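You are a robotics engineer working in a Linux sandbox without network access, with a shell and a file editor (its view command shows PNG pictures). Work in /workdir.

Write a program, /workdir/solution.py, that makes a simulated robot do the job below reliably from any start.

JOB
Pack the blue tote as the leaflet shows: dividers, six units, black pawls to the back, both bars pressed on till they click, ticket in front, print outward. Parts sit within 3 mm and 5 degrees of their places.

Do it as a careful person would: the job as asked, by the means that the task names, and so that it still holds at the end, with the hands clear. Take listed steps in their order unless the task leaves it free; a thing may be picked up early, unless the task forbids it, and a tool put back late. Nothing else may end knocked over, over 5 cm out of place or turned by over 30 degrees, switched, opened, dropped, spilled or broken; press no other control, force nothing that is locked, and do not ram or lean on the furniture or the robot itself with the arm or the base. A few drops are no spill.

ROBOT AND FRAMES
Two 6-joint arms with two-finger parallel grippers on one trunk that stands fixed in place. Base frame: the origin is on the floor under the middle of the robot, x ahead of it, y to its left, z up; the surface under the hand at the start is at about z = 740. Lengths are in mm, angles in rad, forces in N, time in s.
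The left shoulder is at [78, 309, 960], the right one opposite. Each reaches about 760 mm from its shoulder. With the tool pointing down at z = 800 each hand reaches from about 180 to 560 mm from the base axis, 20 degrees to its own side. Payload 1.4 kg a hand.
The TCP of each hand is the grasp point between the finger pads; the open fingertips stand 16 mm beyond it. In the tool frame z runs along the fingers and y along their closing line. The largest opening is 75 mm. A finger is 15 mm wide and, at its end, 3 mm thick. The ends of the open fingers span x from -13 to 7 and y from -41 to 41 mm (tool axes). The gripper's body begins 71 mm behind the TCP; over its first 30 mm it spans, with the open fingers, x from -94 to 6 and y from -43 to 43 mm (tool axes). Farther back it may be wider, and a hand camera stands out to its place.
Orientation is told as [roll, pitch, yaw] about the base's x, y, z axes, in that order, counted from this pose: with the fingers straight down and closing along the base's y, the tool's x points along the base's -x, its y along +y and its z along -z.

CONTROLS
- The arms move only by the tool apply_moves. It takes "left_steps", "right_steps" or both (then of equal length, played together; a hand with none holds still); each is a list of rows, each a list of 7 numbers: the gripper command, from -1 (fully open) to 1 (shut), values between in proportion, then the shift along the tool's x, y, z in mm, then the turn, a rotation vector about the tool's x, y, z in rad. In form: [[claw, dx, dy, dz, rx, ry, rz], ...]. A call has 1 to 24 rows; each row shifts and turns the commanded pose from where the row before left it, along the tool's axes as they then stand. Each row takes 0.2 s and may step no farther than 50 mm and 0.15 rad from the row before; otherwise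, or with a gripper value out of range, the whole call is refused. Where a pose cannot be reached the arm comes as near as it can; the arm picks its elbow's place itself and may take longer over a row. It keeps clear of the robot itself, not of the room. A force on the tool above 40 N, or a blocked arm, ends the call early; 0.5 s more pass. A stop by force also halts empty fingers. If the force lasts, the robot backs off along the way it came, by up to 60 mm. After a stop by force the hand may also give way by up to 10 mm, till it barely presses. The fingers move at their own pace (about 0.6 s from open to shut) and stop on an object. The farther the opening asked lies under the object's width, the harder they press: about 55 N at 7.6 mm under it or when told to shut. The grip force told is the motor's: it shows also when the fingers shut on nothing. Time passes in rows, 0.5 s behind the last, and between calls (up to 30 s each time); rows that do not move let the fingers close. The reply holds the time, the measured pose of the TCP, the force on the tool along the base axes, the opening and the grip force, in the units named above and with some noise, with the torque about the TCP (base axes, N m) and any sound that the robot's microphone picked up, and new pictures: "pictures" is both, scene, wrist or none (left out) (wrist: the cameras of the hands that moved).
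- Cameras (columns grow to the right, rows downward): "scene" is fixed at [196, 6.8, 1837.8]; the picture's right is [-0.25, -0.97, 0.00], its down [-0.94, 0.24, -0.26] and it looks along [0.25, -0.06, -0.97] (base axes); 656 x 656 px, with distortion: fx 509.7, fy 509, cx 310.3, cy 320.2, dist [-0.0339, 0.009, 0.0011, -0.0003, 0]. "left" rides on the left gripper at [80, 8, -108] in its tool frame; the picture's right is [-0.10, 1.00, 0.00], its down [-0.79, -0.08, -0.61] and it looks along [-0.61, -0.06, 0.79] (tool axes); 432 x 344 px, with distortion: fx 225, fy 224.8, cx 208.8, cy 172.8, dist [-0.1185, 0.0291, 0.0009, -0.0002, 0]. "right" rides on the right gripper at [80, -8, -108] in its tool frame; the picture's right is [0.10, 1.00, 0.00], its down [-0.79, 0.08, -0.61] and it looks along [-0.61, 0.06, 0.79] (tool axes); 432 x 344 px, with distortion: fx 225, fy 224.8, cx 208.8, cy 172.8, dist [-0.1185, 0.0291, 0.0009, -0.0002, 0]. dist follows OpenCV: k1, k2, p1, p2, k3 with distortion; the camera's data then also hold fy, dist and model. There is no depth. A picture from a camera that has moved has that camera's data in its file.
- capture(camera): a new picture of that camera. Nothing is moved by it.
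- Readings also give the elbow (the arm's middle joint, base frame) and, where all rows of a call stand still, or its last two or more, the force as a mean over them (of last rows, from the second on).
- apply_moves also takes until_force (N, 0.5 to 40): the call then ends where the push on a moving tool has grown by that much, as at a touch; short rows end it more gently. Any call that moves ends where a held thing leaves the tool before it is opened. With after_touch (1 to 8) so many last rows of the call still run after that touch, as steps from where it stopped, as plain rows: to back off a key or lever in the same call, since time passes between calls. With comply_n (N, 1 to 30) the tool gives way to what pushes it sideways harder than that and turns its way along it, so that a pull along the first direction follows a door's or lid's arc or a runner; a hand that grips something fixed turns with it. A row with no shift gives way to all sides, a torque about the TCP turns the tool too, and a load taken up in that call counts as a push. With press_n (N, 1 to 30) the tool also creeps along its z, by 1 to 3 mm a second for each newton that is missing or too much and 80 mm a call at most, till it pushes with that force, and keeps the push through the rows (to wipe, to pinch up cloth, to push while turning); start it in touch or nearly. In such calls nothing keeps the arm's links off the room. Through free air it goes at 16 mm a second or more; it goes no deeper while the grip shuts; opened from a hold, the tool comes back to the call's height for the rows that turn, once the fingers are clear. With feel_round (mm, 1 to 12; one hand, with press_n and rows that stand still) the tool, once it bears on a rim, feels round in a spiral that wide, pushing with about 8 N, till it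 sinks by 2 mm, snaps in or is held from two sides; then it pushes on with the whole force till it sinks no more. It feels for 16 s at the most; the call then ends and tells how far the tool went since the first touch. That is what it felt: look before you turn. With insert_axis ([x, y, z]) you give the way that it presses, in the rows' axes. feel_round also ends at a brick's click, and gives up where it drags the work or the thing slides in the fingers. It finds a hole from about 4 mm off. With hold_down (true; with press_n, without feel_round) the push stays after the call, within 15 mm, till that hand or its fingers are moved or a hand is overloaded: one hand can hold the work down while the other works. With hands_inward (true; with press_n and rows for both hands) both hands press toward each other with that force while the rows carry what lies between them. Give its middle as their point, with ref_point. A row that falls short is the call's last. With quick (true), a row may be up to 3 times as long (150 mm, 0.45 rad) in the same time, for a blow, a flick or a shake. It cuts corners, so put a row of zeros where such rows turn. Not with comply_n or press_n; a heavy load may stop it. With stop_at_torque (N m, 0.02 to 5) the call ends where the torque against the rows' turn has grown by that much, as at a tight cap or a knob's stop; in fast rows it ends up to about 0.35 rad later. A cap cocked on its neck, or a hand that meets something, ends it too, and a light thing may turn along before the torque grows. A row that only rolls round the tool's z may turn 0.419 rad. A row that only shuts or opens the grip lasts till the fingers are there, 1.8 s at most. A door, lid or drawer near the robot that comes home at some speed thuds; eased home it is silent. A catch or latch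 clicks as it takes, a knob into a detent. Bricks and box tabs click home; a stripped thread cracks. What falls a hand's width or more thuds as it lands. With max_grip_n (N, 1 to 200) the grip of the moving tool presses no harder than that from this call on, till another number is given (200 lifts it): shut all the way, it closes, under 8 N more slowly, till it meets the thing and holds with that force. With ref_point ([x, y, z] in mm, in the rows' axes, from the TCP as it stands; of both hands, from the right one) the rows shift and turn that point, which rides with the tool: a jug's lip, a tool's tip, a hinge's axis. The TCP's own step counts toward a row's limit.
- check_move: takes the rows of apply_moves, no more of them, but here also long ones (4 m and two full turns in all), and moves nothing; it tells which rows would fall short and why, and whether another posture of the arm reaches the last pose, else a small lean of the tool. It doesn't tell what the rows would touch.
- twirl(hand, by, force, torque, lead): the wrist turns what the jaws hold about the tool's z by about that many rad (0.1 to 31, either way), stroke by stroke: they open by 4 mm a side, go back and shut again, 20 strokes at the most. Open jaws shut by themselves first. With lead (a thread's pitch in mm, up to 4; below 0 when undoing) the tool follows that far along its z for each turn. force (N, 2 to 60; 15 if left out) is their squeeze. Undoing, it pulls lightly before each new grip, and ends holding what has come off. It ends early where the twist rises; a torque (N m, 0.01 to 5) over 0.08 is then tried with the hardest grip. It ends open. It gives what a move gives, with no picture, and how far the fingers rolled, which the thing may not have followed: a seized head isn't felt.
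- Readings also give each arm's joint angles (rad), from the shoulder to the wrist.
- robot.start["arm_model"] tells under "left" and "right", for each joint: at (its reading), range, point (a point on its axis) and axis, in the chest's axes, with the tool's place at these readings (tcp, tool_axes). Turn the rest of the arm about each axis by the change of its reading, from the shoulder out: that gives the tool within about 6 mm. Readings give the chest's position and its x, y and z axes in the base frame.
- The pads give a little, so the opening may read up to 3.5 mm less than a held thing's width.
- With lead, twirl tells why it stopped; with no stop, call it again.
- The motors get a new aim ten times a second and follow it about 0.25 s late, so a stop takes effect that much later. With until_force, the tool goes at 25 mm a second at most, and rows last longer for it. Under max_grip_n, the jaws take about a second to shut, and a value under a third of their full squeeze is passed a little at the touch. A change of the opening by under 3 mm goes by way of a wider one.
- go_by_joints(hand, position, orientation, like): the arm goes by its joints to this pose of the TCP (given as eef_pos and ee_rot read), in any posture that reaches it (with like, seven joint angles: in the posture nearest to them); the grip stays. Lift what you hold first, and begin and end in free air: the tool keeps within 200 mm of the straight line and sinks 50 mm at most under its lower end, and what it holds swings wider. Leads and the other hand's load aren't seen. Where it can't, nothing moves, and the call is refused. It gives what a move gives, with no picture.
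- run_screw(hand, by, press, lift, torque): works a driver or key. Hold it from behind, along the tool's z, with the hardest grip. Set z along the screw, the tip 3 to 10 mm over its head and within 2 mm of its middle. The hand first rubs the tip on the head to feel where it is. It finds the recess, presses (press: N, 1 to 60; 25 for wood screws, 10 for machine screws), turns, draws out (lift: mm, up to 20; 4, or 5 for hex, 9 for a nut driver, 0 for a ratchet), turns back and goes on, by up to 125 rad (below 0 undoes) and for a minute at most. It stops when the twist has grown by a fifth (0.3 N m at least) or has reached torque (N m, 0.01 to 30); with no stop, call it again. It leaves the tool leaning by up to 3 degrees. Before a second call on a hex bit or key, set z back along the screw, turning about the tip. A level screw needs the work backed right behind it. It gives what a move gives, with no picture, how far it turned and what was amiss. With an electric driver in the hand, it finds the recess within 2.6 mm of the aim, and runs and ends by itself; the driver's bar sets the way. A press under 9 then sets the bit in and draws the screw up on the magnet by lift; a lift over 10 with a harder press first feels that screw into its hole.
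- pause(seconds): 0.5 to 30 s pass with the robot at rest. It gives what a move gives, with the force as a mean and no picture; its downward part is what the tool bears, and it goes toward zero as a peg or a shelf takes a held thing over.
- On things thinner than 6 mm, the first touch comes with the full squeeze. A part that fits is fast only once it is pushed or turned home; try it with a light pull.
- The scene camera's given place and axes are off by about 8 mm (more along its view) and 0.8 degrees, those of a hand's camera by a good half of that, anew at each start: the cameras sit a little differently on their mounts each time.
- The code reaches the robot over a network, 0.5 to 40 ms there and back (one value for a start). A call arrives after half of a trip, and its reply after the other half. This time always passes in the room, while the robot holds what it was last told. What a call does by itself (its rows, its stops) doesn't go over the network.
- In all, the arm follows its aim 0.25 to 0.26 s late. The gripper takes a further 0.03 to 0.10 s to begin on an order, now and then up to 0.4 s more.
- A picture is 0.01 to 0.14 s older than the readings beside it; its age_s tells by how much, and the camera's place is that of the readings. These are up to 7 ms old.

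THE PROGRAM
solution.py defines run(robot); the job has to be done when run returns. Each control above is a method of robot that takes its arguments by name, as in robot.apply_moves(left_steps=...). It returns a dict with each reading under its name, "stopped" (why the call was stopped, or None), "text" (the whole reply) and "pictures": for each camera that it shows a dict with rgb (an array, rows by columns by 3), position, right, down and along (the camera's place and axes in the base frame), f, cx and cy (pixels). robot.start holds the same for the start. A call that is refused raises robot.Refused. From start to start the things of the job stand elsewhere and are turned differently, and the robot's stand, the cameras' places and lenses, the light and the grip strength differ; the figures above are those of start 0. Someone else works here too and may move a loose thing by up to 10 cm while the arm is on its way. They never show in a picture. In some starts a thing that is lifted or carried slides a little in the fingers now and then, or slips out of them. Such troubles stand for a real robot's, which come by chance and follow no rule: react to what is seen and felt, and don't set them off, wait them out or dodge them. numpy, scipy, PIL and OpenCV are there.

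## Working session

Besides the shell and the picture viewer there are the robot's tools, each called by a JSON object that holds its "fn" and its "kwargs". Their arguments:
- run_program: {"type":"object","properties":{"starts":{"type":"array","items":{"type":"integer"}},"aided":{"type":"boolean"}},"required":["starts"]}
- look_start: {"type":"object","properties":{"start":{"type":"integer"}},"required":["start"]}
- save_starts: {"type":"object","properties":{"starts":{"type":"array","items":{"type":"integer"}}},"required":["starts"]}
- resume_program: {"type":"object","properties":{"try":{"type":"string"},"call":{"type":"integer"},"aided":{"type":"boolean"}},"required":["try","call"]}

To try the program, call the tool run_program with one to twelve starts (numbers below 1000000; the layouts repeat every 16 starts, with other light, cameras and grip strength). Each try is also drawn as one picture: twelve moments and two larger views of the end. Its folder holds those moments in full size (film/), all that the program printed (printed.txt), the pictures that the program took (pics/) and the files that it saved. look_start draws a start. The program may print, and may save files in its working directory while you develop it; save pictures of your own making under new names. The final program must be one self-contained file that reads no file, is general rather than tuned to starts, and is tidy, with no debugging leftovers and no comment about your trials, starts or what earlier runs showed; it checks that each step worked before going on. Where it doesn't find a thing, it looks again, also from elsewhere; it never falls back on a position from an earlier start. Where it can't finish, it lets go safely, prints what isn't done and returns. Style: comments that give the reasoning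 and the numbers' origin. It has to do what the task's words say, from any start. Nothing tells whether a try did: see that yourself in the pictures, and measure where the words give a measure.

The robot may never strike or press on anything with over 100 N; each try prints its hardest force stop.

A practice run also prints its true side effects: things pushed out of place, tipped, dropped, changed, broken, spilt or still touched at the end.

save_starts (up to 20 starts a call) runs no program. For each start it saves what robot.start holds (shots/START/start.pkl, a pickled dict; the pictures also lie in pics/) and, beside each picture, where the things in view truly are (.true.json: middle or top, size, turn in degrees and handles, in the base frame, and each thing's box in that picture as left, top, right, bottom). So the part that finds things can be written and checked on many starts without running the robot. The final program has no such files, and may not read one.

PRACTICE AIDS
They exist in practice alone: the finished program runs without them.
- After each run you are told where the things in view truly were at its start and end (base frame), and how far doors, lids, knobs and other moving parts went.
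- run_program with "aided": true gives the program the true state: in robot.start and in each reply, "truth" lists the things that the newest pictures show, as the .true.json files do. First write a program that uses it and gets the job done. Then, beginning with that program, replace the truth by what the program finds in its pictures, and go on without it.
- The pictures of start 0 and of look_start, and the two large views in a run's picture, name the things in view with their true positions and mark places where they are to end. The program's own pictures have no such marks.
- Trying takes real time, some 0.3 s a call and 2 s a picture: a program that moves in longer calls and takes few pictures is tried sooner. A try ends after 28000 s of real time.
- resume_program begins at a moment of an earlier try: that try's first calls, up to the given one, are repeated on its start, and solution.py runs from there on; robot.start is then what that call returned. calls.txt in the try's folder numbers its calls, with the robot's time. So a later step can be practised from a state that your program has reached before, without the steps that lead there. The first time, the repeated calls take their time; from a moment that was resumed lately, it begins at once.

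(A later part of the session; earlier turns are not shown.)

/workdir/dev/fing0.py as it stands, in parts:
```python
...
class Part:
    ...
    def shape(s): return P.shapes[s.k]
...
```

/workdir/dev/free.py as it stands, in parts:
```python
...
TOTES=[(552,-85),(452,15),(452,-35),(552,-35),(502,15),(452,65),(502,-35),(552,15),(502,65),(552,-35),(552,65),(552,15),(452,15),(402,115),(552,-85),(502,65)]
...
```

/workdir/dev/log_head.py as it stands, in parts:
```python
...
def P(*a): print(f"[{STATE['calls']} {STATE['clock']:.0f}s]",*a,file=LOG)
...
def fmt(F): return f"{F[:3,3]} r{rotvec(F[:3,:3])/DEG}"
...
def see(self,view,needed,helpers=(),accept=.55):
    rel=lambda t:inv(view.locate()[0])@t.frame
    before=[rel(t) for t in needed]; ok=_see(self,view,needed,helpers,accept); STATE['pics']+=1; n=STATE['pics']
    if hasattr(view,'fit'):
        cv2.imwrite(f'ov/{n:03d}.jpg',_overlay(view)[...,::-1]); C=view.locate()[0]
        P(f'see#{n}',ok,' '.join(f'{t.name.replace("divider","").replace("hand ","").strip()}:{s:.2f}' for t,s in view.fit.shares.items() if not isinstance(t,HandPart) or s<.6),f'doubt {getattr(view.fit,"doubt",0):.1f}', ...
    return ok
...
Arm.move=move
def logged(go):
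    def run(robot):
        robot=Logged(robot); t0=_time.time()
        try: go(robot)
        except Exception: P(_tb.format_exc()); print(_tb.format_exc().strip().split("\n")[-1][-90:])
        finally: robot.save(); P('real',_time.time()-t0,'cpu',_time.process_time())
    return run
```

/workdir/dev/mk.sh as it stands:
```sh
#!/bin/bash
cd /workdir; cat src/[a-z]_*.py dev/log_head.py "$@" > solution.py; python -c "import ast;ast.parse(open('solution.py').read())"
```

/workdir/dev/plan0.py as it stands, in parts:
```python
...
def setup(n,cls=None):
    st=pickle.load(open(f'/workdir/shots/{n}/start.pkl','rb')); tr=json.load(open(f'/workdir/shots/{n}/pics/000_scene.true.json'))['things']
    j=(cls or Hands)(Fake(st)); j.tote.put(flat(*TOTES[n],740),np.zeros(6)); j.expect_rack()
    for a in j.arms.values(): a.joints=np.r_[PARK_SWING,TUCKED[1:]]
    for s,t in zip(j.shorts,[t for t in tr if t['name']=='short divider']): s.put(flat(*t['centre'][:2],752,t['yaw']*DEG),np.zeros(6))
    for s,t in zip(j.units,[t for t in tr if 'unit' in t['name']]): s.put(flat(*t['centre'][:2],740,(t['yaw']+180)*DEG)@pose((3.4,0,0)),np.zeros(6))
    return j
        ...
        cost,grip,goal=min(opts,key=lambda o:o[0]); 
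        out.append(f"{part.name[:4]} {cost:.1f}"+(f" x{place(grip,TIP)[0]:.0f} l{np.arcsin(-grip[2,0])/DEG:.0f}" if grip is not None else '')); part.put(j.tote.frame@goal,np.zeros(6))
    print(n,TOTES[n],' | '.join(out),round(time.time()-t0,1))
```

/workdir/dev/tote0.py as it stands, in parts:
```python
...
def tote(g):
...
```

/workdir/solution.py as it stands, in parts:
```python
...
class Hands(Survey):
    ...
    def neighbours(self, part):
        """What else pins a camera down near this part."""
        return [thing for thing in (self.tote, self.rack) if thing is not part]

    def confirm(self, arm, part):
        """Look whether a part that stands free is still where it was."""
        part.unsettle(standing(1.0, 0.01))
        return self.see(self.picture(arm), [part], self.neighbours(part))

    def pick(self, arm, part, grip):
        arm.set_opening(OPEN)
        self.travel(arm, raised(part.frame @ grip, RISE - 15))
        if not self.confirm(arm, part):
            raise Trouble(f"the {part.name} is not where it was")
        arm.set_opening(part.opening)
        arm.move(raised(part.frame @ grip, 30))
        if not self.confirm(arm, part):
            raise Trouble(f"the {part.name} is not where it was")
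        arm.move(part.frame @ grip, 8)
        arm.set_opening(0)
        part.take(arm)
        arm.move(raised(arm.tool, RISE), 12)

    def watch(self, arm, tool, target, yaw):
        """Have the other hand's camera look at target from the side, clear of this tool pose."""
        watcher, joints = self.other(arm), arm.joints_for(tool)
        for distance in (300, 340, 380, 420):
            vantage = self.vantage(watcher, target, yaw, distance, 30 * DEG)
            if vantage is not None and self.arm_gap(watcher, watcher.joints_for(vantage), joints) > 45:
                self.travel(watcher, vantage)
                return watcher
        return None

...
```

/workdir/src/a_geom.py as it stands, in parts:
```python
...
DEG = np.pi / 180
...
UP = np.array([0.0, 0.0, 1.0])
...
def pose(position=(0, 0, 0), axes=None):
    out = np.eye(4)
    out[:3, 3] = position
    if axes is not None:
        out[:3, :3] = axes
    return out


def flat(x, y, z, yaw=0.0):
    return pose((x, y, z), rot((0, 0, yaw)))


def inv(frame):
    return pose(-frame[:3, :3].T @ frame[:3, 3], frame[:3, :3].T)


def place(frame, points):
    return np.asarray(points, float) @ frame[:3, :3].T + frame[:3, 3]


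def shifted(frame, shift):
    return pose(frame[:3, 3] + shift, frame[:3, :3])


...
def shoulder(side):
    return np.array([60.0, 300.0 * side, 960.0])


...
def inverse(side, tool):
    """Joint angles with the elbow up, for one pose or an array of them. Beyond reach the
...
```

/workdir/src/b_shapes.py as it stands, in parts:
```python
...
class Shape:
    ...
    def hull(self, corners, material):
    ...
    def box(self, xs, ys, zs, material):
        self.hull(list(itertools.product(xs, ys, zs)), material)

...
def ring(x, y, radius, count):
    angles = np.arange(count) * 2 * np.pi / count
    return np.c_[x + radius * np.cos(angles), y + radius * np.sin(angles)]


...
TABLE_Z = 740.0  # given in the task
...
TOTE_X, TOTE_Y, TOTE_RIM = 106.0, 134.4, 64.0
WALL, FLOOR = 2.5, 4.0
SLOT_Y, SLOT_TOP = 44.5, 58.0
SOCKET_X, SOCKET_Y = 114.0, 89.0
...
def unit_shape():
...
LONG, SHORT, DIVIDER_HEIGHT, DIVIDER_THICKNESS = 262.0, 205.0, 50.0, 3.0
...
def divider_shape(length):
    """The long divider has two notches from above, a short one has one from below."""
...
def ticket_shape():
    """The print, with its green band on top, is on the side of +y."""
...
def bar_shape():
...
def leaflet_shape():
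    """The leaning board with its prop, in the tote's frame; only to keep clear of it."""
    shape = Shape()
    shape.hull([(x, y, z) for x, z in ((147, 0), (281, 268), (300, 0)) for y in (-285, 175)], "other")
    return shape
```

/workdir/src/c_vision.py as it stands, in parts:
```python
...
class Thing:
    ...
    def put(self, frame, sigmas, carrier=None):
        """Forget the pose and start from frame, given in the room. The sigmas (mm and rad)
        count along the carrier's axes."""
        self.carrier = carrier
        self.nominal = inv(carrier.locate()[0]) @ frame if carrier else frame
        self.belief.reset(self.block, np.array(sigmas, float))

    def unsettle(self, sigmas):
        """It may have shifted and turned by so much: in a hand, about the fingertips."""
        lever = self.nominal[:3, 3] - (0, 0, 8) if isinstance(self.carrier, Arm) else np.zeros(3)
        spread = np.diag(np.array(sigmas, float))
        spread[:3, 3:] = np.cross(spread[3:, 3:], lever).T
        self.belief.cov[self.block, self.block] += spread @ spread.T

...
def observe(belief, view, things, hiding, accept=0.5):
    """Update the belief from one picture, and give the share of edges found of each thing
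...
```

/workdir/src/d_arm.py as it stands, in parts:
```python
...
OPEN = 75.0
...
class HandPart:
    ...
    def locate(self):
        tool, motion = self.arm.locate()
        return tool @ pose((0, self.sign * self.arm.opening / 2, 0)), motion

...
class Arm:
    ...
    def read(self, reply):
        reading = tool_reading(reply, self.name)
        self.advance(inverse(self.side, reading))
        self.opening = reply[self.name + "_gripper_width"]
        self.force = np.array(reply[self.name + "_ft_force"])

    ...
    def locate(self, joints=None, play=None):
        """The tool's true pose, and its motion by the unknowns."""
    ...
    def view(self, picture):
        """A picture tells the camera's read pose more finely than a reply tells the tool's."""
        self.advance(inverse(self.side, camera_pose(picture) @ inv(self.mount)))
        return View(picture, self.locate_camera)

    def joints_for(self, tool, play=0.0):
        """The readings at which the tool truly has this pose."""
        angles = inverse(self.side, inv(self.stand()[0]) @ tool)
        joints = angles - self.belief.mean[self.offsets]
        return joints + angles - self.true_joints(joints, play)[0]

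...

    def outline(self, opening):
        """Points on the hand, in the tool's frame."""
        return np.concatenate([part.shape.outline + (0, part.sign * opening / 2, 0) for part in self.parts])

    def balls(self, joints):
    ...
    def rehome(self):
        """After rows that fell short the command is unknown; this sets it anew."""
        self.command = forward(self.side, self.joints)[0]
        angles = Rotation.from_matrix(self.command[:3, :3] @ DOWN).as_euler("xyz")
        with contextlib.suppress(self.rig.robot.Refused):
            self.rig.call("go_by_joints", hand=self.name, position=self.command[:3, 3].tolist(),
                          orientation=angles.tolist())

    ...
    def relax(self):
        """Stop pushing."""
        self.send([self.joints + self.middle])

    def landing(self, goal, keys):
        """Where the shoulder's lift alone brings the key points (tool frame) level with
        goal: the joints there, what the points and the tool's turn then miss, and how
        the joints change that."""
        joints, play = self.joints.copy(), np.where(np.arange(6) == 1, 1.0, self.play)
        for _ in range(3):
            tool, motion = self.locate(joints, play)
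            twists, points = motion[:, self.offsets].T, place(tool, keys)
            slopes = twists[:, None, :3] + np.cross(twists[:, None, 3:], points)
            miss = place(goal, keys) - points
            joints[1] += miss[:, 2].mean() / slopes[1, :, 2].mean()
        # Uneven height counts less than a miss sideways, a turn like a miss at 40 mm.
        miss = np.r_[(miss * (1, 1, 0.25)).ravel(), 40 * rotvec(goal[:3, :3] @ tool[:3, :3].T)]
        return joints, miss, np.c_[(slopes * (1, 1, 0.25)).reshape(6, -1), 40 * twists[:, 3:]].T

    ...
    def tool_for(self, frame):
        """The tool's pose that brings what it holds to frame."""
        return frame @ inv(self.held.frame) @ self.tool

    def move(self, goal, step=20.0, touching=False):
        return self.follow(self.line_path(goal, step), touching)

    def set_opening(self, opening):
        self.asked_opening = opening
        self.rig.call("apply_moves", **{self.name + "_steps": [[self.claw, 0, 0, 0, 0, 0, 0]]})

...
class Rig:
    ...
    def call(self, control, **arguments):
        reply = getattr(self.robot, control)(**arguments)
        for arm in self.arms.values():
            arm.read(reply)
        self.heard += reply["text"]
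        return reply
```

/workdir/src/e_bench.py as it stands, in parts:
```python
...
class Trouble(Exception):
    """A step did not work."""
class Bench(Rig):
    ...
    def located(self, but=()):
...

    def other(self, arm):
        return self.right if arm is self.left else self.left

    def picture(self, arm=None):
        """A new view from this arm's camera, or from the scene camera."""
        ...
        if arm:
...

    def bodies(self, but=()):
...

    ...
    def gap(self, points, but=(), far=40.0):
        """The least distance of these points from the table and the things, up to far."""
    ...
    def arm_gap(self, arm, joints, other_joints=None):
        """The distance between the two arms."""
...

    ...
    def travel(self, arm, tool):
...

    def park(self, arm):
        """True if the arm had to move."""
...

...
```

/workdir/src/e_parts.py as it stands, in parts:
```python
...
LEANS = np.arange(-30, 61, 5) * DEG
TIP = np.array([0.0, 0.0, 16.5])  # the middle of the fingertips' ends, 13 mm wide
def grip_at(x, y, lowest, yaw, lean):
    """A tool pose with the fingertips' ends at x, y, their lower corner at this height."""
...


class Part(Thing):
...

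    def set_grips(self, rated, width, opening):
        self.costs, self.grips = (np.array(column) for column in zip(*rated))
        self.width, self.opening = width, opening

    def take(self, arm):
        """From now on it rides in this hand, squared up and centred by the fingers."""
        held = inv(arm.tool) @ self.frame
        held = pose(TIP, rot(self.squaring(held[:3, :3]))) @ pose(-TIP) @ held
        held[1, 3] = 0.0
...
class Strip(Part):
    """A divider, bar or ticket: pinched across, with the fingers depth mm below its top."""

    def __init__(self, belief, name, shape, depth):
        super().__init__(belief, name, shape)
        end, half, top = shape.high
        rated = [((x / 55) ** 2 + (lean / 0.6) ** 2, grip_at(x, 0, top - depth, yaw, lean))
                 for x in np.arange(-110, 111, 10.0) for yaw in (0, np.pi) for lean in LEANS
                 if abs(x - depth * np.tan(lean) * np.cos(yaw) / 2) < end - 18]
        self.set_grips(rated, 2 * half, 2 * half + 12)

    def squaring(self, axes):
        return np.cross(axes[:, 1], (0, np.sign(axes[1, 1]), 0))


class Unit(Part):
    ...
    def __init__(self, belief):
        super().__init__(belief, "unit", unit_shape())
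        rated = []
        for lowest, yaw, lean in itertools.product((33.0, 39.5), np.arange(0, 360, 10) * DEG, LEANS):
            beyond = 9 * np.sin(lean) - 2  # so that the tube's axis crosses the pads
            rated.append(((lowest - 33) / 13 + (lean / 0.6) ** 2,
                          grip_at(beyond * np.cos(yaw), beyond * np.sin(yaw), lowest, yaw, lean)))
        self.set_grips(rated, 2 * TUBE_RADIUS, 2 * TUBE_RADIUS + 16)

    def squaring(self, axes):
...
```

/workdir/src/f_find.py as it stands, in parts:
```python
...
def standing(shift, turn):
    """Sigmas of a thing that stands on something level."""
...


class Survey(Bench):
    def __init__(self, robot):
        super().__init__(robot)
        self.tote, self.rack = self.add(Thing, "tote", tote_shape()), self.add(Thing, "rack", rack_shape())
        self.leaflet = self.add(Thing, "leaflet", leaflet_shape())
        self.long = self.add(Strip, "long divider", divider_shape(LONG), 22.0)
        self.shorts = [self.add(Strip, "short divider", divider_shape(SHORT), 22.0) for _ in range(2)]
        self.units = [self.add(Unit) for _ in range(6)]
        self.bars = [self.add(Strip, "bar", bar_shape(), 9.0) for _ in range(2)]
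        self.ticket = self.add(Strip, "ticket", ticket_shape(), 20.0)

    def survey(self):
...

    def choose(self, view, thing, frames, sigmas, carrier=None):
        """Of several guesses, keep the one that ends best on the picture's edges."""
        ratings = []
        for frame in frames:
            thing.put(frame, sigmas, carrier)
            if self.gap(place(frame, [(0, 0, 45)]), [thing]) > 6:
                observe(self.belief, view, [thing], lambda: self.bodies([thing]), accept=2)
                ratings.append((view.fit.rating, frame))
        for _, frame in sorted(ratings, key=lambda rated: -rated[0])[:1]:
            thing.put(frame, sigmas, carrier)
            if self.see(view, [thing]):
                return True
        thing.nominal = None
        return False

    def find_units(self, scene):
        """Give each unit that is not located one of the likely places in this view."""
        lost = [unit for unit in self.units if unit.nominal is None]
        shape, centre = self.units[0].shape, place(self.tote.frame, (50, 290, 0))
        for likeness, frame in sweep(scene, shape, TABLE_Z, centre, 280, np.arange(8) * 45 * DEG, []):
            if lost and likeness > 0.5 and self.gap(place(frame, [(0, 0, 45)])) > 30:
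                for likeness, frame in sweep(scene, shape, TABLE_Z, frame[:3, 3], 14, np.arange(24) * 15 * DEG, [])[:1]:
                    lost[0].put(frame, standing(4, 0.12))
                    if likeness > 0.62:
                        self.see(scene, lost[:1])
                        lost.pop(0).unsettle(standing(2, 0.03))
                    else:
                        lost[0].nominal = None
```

```bash
cd /workdir; python - <<'E'
p='src/b_shapes.py'; s=open(p).read()
s=s.replace('''    shape.hull([(x, y, z) for x, z in ((147, 0), (281, 268), (300, 0)) for y in (-285, 175)], "other")
''','''    for x in range(149, 281, 12):
        shape.box((x, 300), (-285, 175), (0, 2 * (x + 6 - 147)), "other")
''')
open(p,'w').write(s)
p='src/e_parts.py'; s=open(p).read()
s=s.replace('''    def set_grips(self, rated, width, opening):
        self.costs, self.grips = (np.array(column) for column in zip(*rated))
        self.width, self.opening = width, opening
''','''    def set_grips(self, rated, width, opening):
        self.costs, self.grips = (np.array(column) for column in zip(*rated))
        self.width, self.opening = width, opening

    def keys(self, arm):
        """The points that have to hit their places, in the frame of the tool that holds it."""
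        return place(inv(arm.tool) @ self.frame, self.tips)
''')
s=s.replace('''    def __init__(self, belief, name, shape, depth):
        super().__init__(belief, name, shape)
        end, half, top = shape.high
''','''    def __init__(self, belief, name, shape, depth):
        super().__init__(belief, name, shape)
        end, half, top = shape.high
        self.tips = np.array([(s * min(end, SOCKET_X), 0, shape.low[2]) for s in (1, -1)])
''')
s=s.replace('''        super().__init__(belief, "unit", unit_shape())
''','''        super().__init__(belief, "unit", unit_shape())
        self.tips = np.c_[ring(0, 0, 25, 3), np.zeros(3)]
''')
open(p,'w').write(s)
E
cat > src/g_hands.py <<'E'


# ----------------------------------------------------------------------------
# Picking parts up and setting them down
# ----------------------------------------------------------------------------

RISE = 78.0  # mm: lifts a part from the tote's floor, or from the rack, clear of everything


def raised(frame, height):
    return shifted(frame, height * UP)


class Relief:
    """A height map with 1 mm cells round a place: it tests many grips at once, each with
    its way down from above."""

    HALF = 300

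    def __init__(self, centre, bodies):
        self.corner = centre[:2] - self.HALF
        self.heights = np.full((2 * self.HALF,) * 2, TABLE_Z, np.float32)
        solids = [place(frame, corners) for shape, frame in bodies for corners in shape.corners]
        for points in sorted(solids, key=lambda points: points[:, 2].max()):
            outline = cv2.convexHull(np.rint(points[:, :2] - self.corner).astype(np.int32))
            cv2.fillConvexPoly(self.heights, outline, points[:, 2].max())

    def clears(self, tools, points, beside, above):
        """For each tool pose, whether its points keep these distances (mm)."""
        disc = cv2.getStructuringElement(cv2.MORPH_ELLIPSE, (2 * beside + 1,) * 2)
        placed = points @ tools[:, :3, :3].transpose(0, 2, 1) + tools[:, None, :3, 3]
        x, y = np.clip(placed[..., :2] - self.corner + 0.5, 0, 2 * self.HALF - 1).astype(int).T
        return (placed[..., 2].T > cv2.dilate(self.heights, disc)[y, x] + above).all(0)


class Hands(Survey):
    def rate(self, arm, part, frame):
        """Each grip's cost with the part at frame: low where the joints have room, infinite
        out of reach or where the hand does not fit. The fingers are better known than the
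        camera, so they may pass closer."""
        tools = frame @ part.grips
        margin = np.minimum(arm.margin(tools), arm.margin(pose(RISE * UP) @ tools))
        good = margin > 0.02
        if good.any():
            others = [(thing.shape, thing.frame) for thing in self.located([part])]
            relief = Relief(frame[:3, 3], others + [(part.shape, frame)])
            good[good] = relief.clears(tools[good], arm.outline(part.opening, (1, -1)), 3, 2)
            good[good] = relief.clears(tools[good], arm.outline(0, (0,)), 8, 8)
        return np.where(good, (part.costs + 0.12 / (abs(margin) + 0.05)) / 2, np.inf)

    def best_grip(self, arm, part, goal):
        costs = self.rate(arm, part, part.frame) + self.rate(arm, part, goal)
        return costs.min(), part.grips[costs.argmin()]

    def neighbours(self, part):
        """What else pins a camera down near this part."""
        return [thing for thing in (self.tote, self.rack) if thing is not part]

    def confirm(self, arm, part):
        """Look whether a part that stands free is still where it was."""
        part.unsettle(standing(1.0, 0.01))
        return self.see(self.picture(arm), [part], self.neighbours(part))

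    def pick(self, arm, part, grip):
        arm.set_opening(OPEN)
        self.travel(arm, raised(part.frame @ grip, RISE - 15))
        if not self.confirm(arm, part):
            raise Trouble(f"the {part.name} is not where it was")
        arm.move(raised(part.frame @ grip, 32))
        if not self.confirm(arm, part):
            raise Trouble(f"the {part.name} is not where it was")
        arm.set_opening(part.opening)
        arm.move(raised(part.frame @ grip, 5), 8)
        arm.aim(part.frame @ grip, TIP[None], 1.0)
        arm.land(part.frame @ grip, TIP[None], 0)
        arm.set_opening(0)
        part.take(arm)
        arm.move(raised(arm.tool, RISE), 12)

    def watch(self, arm, tool, target, yaw):
        """Have the other hand's camera look at target from the side, clear of this tool pose."""
        watcher, joints = self.other(arm), arm.joints_for(tool)
        for distance in (230, 260, 300, 340, 380, 420):
            vantage = self.vantage(watcher, target, yaw, distance, 30 * DEG)
            if vantage is not None and self.arm_gap(watcher, watcher.joints_for(vantage), joints) > 35:
                self.travel(watcher, vantage)
                return watcher
        return None

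    def look_at_load(self, arm, watcher):
        seen = [self.see(self.picture(camera), [arm.held], [self.tote], 0.65) for camera in (watcher, arm) if camera]
        return any(seen)

    def target(self, arm, goal, height=0.0):
        """The tool's pose that has its load this high over goal, which is in the tote's frame."""
        return arm.tool_for(raised(self.tote.frame @ goal, height))

    def enter(self, arm, goal, entry, hover, tolerance, watch_yaw=None):
        """Bring the load to where it first meets its guides, entry mm over goal."""
        part, watcher = arm.held, None
        if watch_yaw is not None:
            watcher = self.watch(arm, self.target(arm, goal, entry),
                                 place(self.tote.frame @ goal, (0, 0, entry)), watch_yaw)
        self.travel(arm, self.target(arm, goal, max(entry + 25, TOTE_RIM + 20 - goal[2, 3] - part.tips[0, 2])))
        part.unsettle([3, 0.1, 3, 0.002, 0.06, 0.002])
        self.look_at_load(arm, watcher)
        arm.move(arm.hovering(self.target(arm, goal, entry), hover), 8)
        self.look_at_load(arm, watcher)
        arm.aim(self.target(arm, goal, entry), part.keys(arm), tolerance)
        return watcher

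    def release(self, arm, carrier):
        part, arm.held = arm.held, None
        frame = part.frame
        arm.relax()
        arm.set_opening(part.opening)
        part.put(frame, [1.5, 1.5, 3, 0.02, 0.02, 0.02], carrier)
        arm.move(raised(arm.tool, 50), 12)
        arm.set_opening(OPEN)
        self.see(self.picture(arm), [part], [self.tote])
E
python - <<'E'
p='/workdir/src/d_arm.py'; s=open(p).read()
s=s.replace('''    def outline(self, opening):
        """Points on the hand, in the tool's frame."""
        return np.concatenate([part.shape.outline + (0, part.sign * opening / 2, 0) for part in self.parts])
''','''    def outline(self, opening, signs=(1, -1, 0)):
        """Points on the hand's parts, in the tool's frame."""
        return np.concatenate([part.shape.outline + (0, part.sign * opening / 2, 0)
                               for part in self.parts if part.sign in signs])
''')
s=s.replace('''    def landing(self, goal, keys):''','''    def hovering(self, goal, height):
        """The pose from which the shoulder's lift alone comes down to goal by height."""
        joints = self.joints_for(goal)
        joints[1] -= height / np.linalg.norm((goal[:3, 3] - shoulder(self.side))[:2])
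        return self.locate(joints, np.zeros(6))[0]

    def landing(self, goal, keys):''')
open(p,'w').write(s)
p='/workdir/dev/log_head.py'; s=open(p).read()
s=s.replace('''def logged(go):''','''_aim=Arm.aim
def aim(self,goal,keys,tol):
    c=STATE['calls']; m0=self.landing(goal,keys)[1]; r=_aim(self,goal,keys,tol); P(f'  aim {r} in {STATE["calls"]-c}: {abs(m0[:-3]).max():.1f} ->',self.landing(goal,keys)[1]); return r
Arm.aim=aim
_land=Arm.land
def land(self,goal,keys,beyond):
    s=_land(self,goal,keys,beyond); P(f'  land {beyond} err',(place(self.tool,keys)-place(goal,keys)).ravel(),'F',self.force,s or ''); return s
Arm.land=land
def truth(j,part):
    tr=STATE['truth']; T=[t for t in tr if 'tote' in t['name']]; c=[x for x in tr if part.name in x['name']]
    mid=place(part.frame,(part.shape.low+part.shape.high)/2)
    if c:
        c=min(c,key=lambda x:np.linalg.norm(x['centre']-mid)); P('TRUTH',part.name,c['centre'],c['yaw'],c['tilt'],c['foot_top_z'],'tote',T and (T[0]['centre'][:2],T[0]['yaw']),'| est',fmt(inv(j.tote.frame)@part.frame))
def logged(go):''')
open(p,'w').write(s)
E
cat > dev/plan1.py <<'E'
from plan0 import *
for n in range(16):
    j=setup(n); arm=j.right; t0=time.time(); out=[]
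    for part,goal in ((j.long,flat(0,0,FLOOR,np.pi/2)),(j.shorts[0],flat(0,SLOT_Y,FLOOR)),(j.shorts[1],flat(0,-SLOT_Y,FLOOR)),(j.bars[0],flat(0,89,64)),(j.bars[1],flat(0,-89,64)),(j.ticket,flat(-108,0,19,np.pi/2))):
        if part.nominal is None: continue
        opts=[(*j.best_grip(arm,part,j.tote.frame@g),g) for g in (goal,goal@flat(0,0,0,np.pi))[:1 if part is j.ticket else 2]]
        cost,grip,goal=min(opts,key=lambda o:o[0]); 
        out.append(f"{part.name[:4]} {cost:.1f}"+(f" x{place(grip,TIP)[0]:.0f} l{np.arcsin(-grip[2,0])/DEG:.0f}" if grip is not None else '')); part.put(j.tote.frame@goal,np.zeros(6))
    print(n,TOTES[n],' | '.join(out),round(time.time()-t0,1))
print([len(p.shape.outline) for p in arm.parts])
E
cd /workdir/dev; python plan1.py
```

```text
0 (552, -85) long 1.1 x-10 l30 | shor 0.8 x-20 l20 | shor 0.5 x-20 l15 | bar 1.1 x-20 l30 | bar 0.5 x-10 l15 | tick 0.4 x0 l5 0.6
1 (452, 15) long 0.4 x-10 l10 | shor 0.7 x-20 l20 | shor 0.5 x-20 l15 | bar 1.2 x-20 l30 | bar 0.3 x0 l10 | tick 0.3 x0 l5 0.7
2 (452, -35) long 0.3 x0 l10 | shor 0.5 x-20 l15 | shor 0.5 x20 l10 | bar 0.7 x-10 l20 | bar 0.3 x0 l10 | tick 0.3 x0 l5 0.8
3 (552, -35) long 1.6 x-20 l35 | shor 1.1 x-20 l30 | shor 0.7 x-20 l20 | bar 1.7 x-10 l40 | bar 0.6 x-10 l20 | tick 0.4 x0 l10 0.4
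4 (502, 15) long 0.9 x-10 l25 | shor 1.0 x-20 l25 | shor 0.5 x-20 l15 | bar 1.8 x-10 l40 | bar 0.4 x0 l15 | tick 0.4 x0 l10 0.4
5 (452, 65) long 0.7 x-10 l20 | shor 1.1 x-20 l30 | shor 0.5 x-20 l15 | bar 2.2 x-10 l45 | bar 0.4 x0 l10 | tick 0.4 x0 l10 0.5
6 (502, -35) long 0.6 x-10 l15 | shor 0.7 x-20 l20 | shor 0.5 x-20 l15 | bar 1.1 x-10 l30 | bar 0.4 x0 l10 | tick 0.3 x0 l5 0.5
7 (552, 15) long 2.1 x-30 l40 | shor 1.5 x-20 l35 | shor 0.9 x-20 l25 | bar 2.4 x-30 l45 | bar 0.7 x-20 l20 | tick 0.6 x0 l15 0.4
8 (502, 65) long 1.3 x-10 l35 | shor 1.7 x-30 l35 | shor 0.7 x-20 l20 | bar 2.8 x-30 l50 | bar 0.6 x-10 l20 | tick 0.5 x0 l15 0.6
9 (552, -35) long 1.6 x-20 l35 | shor 1.1 x-20 l30 | shor 0.7 x-20 l20 | bar 1.7 x-10 l40 | bar 0.6 x-10 l20 | tick 0.4 x0 l10 0.4
10 (552, 65) long inf x-110 l-30 | shor 2.3 x-20 l45 | shor 1.1 x-20 l30 | bar 3.7 x-40 l55 | bar 0.9 x-20 l25 | tick 0.8 x-10 l25 0.4
11 (552, 15) long 2.2 x-20 l40 | shor 1.5 x-20 l35 | shor 0.9 x-20 l25 | bar 2.4 x-30 l45 | bar 0.7 x-20 l20 | tick 0.6 x0 l15 0.4
12 (452, 15) long 0.4 x-10 l10 | shor 0.7 x-20 l20 | shor 0.5 x-20 l15 | bar 1.2 x-20 l30 | bar 0.3 x0 l10 | tick 0.3 x0 l5 0.4
13 (402, 115) long 0.6 x-10 l20 | shor 1.5 x-20 l35 | shor 0.5 x-20 l15 | bar 3.3 x-10 l55 | bar 0.4 x0 l10 | tick 0.4 x0 l10 0.4
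14 (552, -85) long 1.1 x-10 l30 | shor 0.8 x-20 l20 | shor 0.6 x-20 l15 | bar 1.1 x-20 l30 | bar 0.5 x-10 l15 | tick 0.4 x0 l5 0.4
15 (502, 65) long 1.3 x-10 l35 | shor 1.7 x-30 l35 | shor 0.7 x-20 l20 | bar 2.8 x-30 l50 | bar 0.6 x-10 l20 | tick 0.5 x0 l15 0.4
[210, 289, 1055]
```

```bash
cd /workdir/dev; cat > t.py <<'E'
from plan0 import *
j=setup(10); arm=j.right; part=j.long
for g in (flat(0,0,FLOOR,np.pi/2),flat(0,0,FLOOR,-np.pi/2)):
    G=j.tote.frame@g; a=j.rate(arm,part,part.frame); b=j.rate(arm,part,G)
    print('rack',np.isfinite(a).sum(),'goal',np.isfinite(b).sum())
    m=np.minimum(arm.margin(G@part.grips),arm.margin(pose(RISE*UP)@G@part.grips))
    for k in np.nonzero(m>-0.1)[0]:
        t=part.grips[k]
        if np.isfinite(a[k]) and place(t,TIP)[0]>-75: print(place(t,TIP)[0].round(),round(np.arcsin(-t[2,0])/DEG),m[k].round(3),b[k].round(1),inverse(-1,G@t),inverse(-1,pose(RISE*UP)@G@t)[2].round(2))
E
python t.py | head -40
```

```text
rack 146 goal 3
-60.0 40 -0.044 inf [ 0.42  1.2   0.77  0.84  0.94 -1.04] 0.47
-50.0 45 0.135 inf [ 0.42  1.18  0.85  0.73  0.87 -1.01] 0.65
-40.0 45 0.074 inf [ 0.43  1.2   0.81  0.73  0.87 -0.99] 0.59
-40.0 50 0.263 inf [ 0.41  1.16  0.93  0.61  0.79 -0.98] 0.78
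-30.0 45 -0.006 inf [ 0.45  1.22  0.76  0.74  0.88 -0.97] 0.51
-30.0 50 0.22 inf [ 0.43  1.18  0.9   0.61  0.8  -0.96] 0.74
-20.0 50 0.169 inf [ 0.44  1.2   0.86  0.61  0.81 -0.94] 0.69
-10.0 50 0.109 inf [ 0.46  1.22  0.81  0.62  0.81 -0.92] 0.62
0.0 50 0.032 inf [ 0.48  1.25  0.76  0.63  0.82 -0.9 ] 0.55
rack 146 goal 3
```

```bash
cd /workdir; python - <<'E'
p='src/e_parts.py'; s=open(p).read()
s=s.replace('''    """A divider, bar or ticket: pinched across, with the fingers depth mm below its top."""

    def __init__(self, belief, name, shape, depth):''','''    """A divider, bar or ticket: pinched across, with the fingertips at one of these depths
    below its top. A shallow grip lets the hand lean farther, and so reach farther."""

    def __init__(self, belief, name, shape, depths):''')
s=s.replace('''        rated = [((x / 55) ** 2 + (lean / 0.6) ** 2, grip_at(x, 0, top - depth, yaw, lean))
                 for x in np.arange(-110, 111, 10.0) for yaw in (0, np.pi) for lean in LEANS
                 if abs(x - depth * np.tan(lean) * np.cos(yaw) / 2) < end - 18]
''','''        rated = []
        for x, yaw, lean, depth in itertools.product(np.arange(-110, 111, 10.0), (0, np.pi), LEANS, depths):
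            middle = x - depth * np.tan(lean) * np.cos(yaw) / 2  # of what the pads cover
            if abs(middle) < end - 18:
                rated.append(((middle / 55) ** 2 + (lean / 0.6) ** 2 + (1.5 - 1.5 * depth / depths[0]),
                              grip_at(x, 0, top - depth, yaw, lean)))
''')
open(p,'w').write(s)
p='src/f_find.py'; s=open(p).read()
s=s.replace("divider_shape(LONG), 22.0)","divider_shape(LONG), (22, 16, 11))").replace("divider_shape(SHORT), 22.0)","divider_shape(SHORT), (22, 16, 11))").replace("bar_shape(), 9.0)","bar_shape(), (9,))").replace("ticket_shape(), 20.0)","ticket_shape(), (20,))")
a=s.index('    def choose('); b=s.index('    def find_units(')
s=s[:a]+'''    def choose(self, view, thing, frames, sigmas, carrier=None):
        """Of several guesses, keep the one that ends best on the picture's edges, but not on
        those of another thing."""
        ratings = []
        for frame in frames:
            thing.put(frame, sigmas, carrier)
            if self.stands_alone(thing):
                observe(self.belief, view, [thing], lambda: self.bodies([thing]), accept=2)
                ratings.append((view.fit.rating, frame))
        for _, frame in sorted(ratings, key=lambda rated: -rated[0])[:4]:
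            thing.put(frame, sigmas, carrier)
            before = self.belief.mean.copy(), self.belief.cov.copy()
            if self.see(view, [thing], accept=0.65) and self.stands_alone(thing):
                return True
            self.belief.mean, self.belief.cov = before
        thing.nominal = None
        return False

    def stands_alone(self, thing):
        return self.gap(place(thing.frame, [(0, 0, thing.shape.high[2] - 2)]), [thing]) > 6

'''+s[b:]
open(p,'w').write(s)
E
cd dev; python plan1.py | sed -n '1p;8p;11p;14p'
cat > e9.py <<'E'
def plan(j,arm,part,goals):
    opts=[(*j.best_grip(arm,part,j.tote.frame@g),g) for g in goals]
    cost,grip,goal=min(opts,key=lambda o:o[0]); P('PLAN',part.name,round(cost,1),place(grip,TIP),round(np.arcsin(-grip[2,0])/DEG)); return grip,goal
def go(robot):
    j=Hands(robot); j.survey(); arm=j.right
    part=j.ticket; grip,goal=plan(j,arm,part,[flat(-108,0,19,np.pi/2)])
    j.pick(arm,part,grip); P('width',arm.opening)
    w=j.enter(arm,goal,38,10,0.7,-20*DEG); truth(j,part)
    arm.land(j.target(arm,goal,38),part.keys(arm),3); j.look_at_load(arm,w); truth(j,part)
    arm.move(j.target(arm,goal,-3),5,True); j.look_at_load(arm,w); truth(j,part)
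    j.release(arm,j.tote); truth(j,part)
    for part,y in zip(j.bars,(89,-89)):
        grip,goal=plan(j,arm,part,[flat(0,y,64),flat(0,y,64,np.pi)])
        j.pick(arm,part,grip); P('width',arm.opening)
        w=j.enter(arm,goal,11,8,0.6,-80*DEG); truth(j,part)
        arm.land(j.target(arm,goal,11),part.keys(arm),5); j.look_at_load(arm,w); truth(j,part)
        for n in (5,10,20,30):
            ax=(arm.command[:3,:3].T@-UP).tolist()
            r=j.call('apply_moves',right_steps=[[1,0,0,0,0,0,0]]*10,press_n=n,insert_axis=ax); P('press',n,fmt(inv(j.tote.frame)@part.frame),arm.force); j.picture(w); truth(j,part)
            if 'click' in r['text']: break
        j.look_at_load(arm,w); arm.rehome()
        j.release(arm,j.tote); truth(j,part)
    j.park(j.right); j.park(j.left)
run=logged(go)
E
python - <<'E'
p='/workdir/dev/log_head.py'; s=open(p).read()
s=s.replace("            return r\n        return f","            if n=='capture' and r.get('truth'): STATE['truth']=r['truth']\n            return r\n        return f") if False else s
open(p,'w').write(s)
E
./mk.sh dev/e9.py
```

```text
0 (552, -85) long 1.2 x0 l30 | shor 0.8 x-20 l20 | shor 0.6 x-20 l15 | bar 1.2 x-20 l30 | bar 0.5 x-10 l15 | tick 0.4 x0 l5 1.1
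7 (552, 15) long 2.3 x-30 l40 | shor 1.6 x-20 l35 | shor 0.9 x-20 l25 | bar 2.5 x-10 l50 | bar 0.7 x-20 l20 | tick 0.6 x0 l15 0.6
10 (552, 65) long 4.0 x-60 l45 | shor 2.5 x-20 l45 | shor 1.2 x-20 l30 | bar 3.9 x-40 l55 | bar 1.0 x-20 l25 | tick 0.9 x0 l25 0.5
13 (402, 115) long 0.7 x-10 l20 | shor 1.6 x-20 l35 | shor 0.6 x-20 l15 | bar 3.4 x-10 l55 | bar 0.4 x0 l10 | tick 0.4 x0 l10 1.1
```

{"fn": "run_program", "kwargs": {"starts": [2,7], "aided": true}}

```text
start 2: the program ran to its end; ended at 297 s after 155 calls; force stops 0; side effects: none; picture: runs/011_start2/film.png
truly, at the start (base frame, mm): long divider middle [440.0, -303.0, 777.0], turned 0.0 degrees; short divider middle [475.0, -227.0, 777.0], turned 0.0 degrees; short divider middle [475.0, -250.0, 777.0], turned -1.0 degrees; finished ratchet unit middle [341.0, 177.0, 767.0], turned -12.0 degrees; finished ratchet unit middle [354.0, 287.0, 767.0], turned -1.0 degrees; finished ratchet unit middle [470.0, 197.0, 767.0], turned -179.0 degrees; finished ratchet unit middle [472.0, 302.0, 767.0], turned -4.0 degrees; finished ratchet unit middle [604.0, 193.0, 767.0], turned -3.0 degrees; finished ratchet unit middle [605.0, 304.0, 767.0], turned 168.0 degrees; lot ticket middle [328.0, -248.0, 789.0], turned -90.0 degrees; yellow stacking bar middle [440.0, -341.0, 753.0], turned -90.0 degrees; yellow stacking bar middle [440.0, -381.0, 753.0], turned -90.0 degrees; blue tote middle [452.0, -35.0, 772.0], turned -90.0 degrees; leaflet middle [697.0, -107.0, 873.0], turned -89.0 degrees; folded blue t-shirt middle [319.0, 553.0, 769.0], turned -89.0 degrees
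truly, at the end (base frame, mm): long divider middle [446.0, -303.0, 777.0], turned 0.0 degrees; short divider middle [475.0, -227.0, 777.0], turned 0.0 degrees; short divider middle [475.0, -250.0, 777.0], turned -1.0 degrees; finished ratchet unit middle [341.0, 177.0, 767.0], turned -12.0 degrees; finished ratchet unit middle [354.0, 287.0, 767.0], turned -1.0 degrees; finished ratchet unit middle [470.0, 197.0, 767.0], turned -179.0 degrees; finished ratchet unit middle [472.0, 302.0, 767.0], turned -4.0 degrees; finished ratchet unit middle [604.0, 193.0, 767.0], turned -3.0 degrees; finished ratchet unit middle [605.0, 304.0, 767.0], turned 168.0 degrees; lot ticket middle [365.0, -23.0, 791.0], turned -90.0 degrees; yellow stacking bar middle [473.0, 66.0, 805.0], turned -90.0 degrees; yellow stacking bar middle [456.0, -121.0, 805.0], turned -90.0 degrees; folded blue t-shirt middle [319.0, 553.0, 769.0], turned -89.0 degrees; folded blue t-shirt middle [326.0, 556.0, 749.0], turned -91.0 degrees; jack board middle [304.0, -767.0, 755.0], turned -90.0 degrees; jack board middle [370.0, -767.0, 755.0], turned -90.0 degrees

start 7: the program ran to its end; ended at 166 s after 69 calls; force stops 0; side effects: none; picture: runs/011_start7/film.png
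truly, at the start (base frame, mm): long divider middle [540.0, -253.0, 777.0], turned 0.0 degrees; short divider middle [555.0, -186.0, 777.0], turned 1.0 degrees; short divider middle [569.0, -229.0, 777.0], turned 2.0 degrees; finished ratchet unit middle [447.0, 226.0, 767.0], turned 6.0 degrees; finished ratchet unit middle [443.0, 342.0, 767.0], turned -7.0 degrees; finished ratchet unit middle [568.0, 229.0, 767.0], turned -178.0 degrees; finished ratchet unit middle [575.0, 363.0, 767.0], turned 0.0 degrees; finished ratchet unit middle [714.0, 240.0, 767.0], turned 1.0 degrees; finished ratchet unit middle [710.0, 358.0, 767.0], turned 169.0 degrees; lot ticket middle [428.0, -198.0, 789.0], turned -90.0 degrees; yellow stacking bar middle [540.0, -291.0, 753.0], turned -90.0 degrees; yellow stacking bar middle [540.0, -331.0, 753.0], turned -90.0 degrees; folded blue t-shirt middle [419.0, 603.0, 769.0], turned -89.0 degrees; folded blue t-shirt middle [426.0, 606.0, 749.0], turned -91.0 degrees; jack board middle [404.0, -717.0, 755.0], turned -90.0 degrees; jack board middle [470.0, -717.0, 755.0], turned -90.0 degrees
truly, at the end (base frame, mm): long divider middle [540.0, -254.0, 777.0], turned 0.0 degrees; short divider middle [555.0, -186.0, 777.0], turned 1.0 degrees; short divider middle [569.0, -229.0, 777.0], turned 2.0 degrees; finished ratchet unit middle [447.0, 226.0, 767.0], turned 6.0 degrees; finished ratchet unit middle [443.0, 342.0, 767.0], turned -7.0 degrees; finished ratchet unit middle [568.0, 229.0, 767.0], turned -178.0 degrees; finished ratchet unit middle [575.0, 363.0, 767.0], turned 0.0 degrees; finished ratchet unit middle [714.0, 240.0, 767.0], turned 1.0 degrees; finished ratchet unit middle [710.0, 358.0, 767.0], turned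 169.0 degrees; lot ticket middle [365.0, 12.0, 741.0], turned -96.0 degrees; yellow stacking bar middle [540.0, -291.0, 753.0], turned -90.0 degrees; yellow stacking bar middle [540.0, -331.0, 753.0], turned -90.0 degrees; blue tote middle [552.0, 15.0, 772.0], turned -90.0 degrees; leaflet middle [792.0, -25.0, 873.0], turned -90.0 degrees; jack board middle [470.0, -717.0, 755.0], turned -90.0 degrees; jack board middle [404.0, -717.0, 755.0], turned -90.0 degrees
<run_path>.Trouble: the bar is not where it was
```

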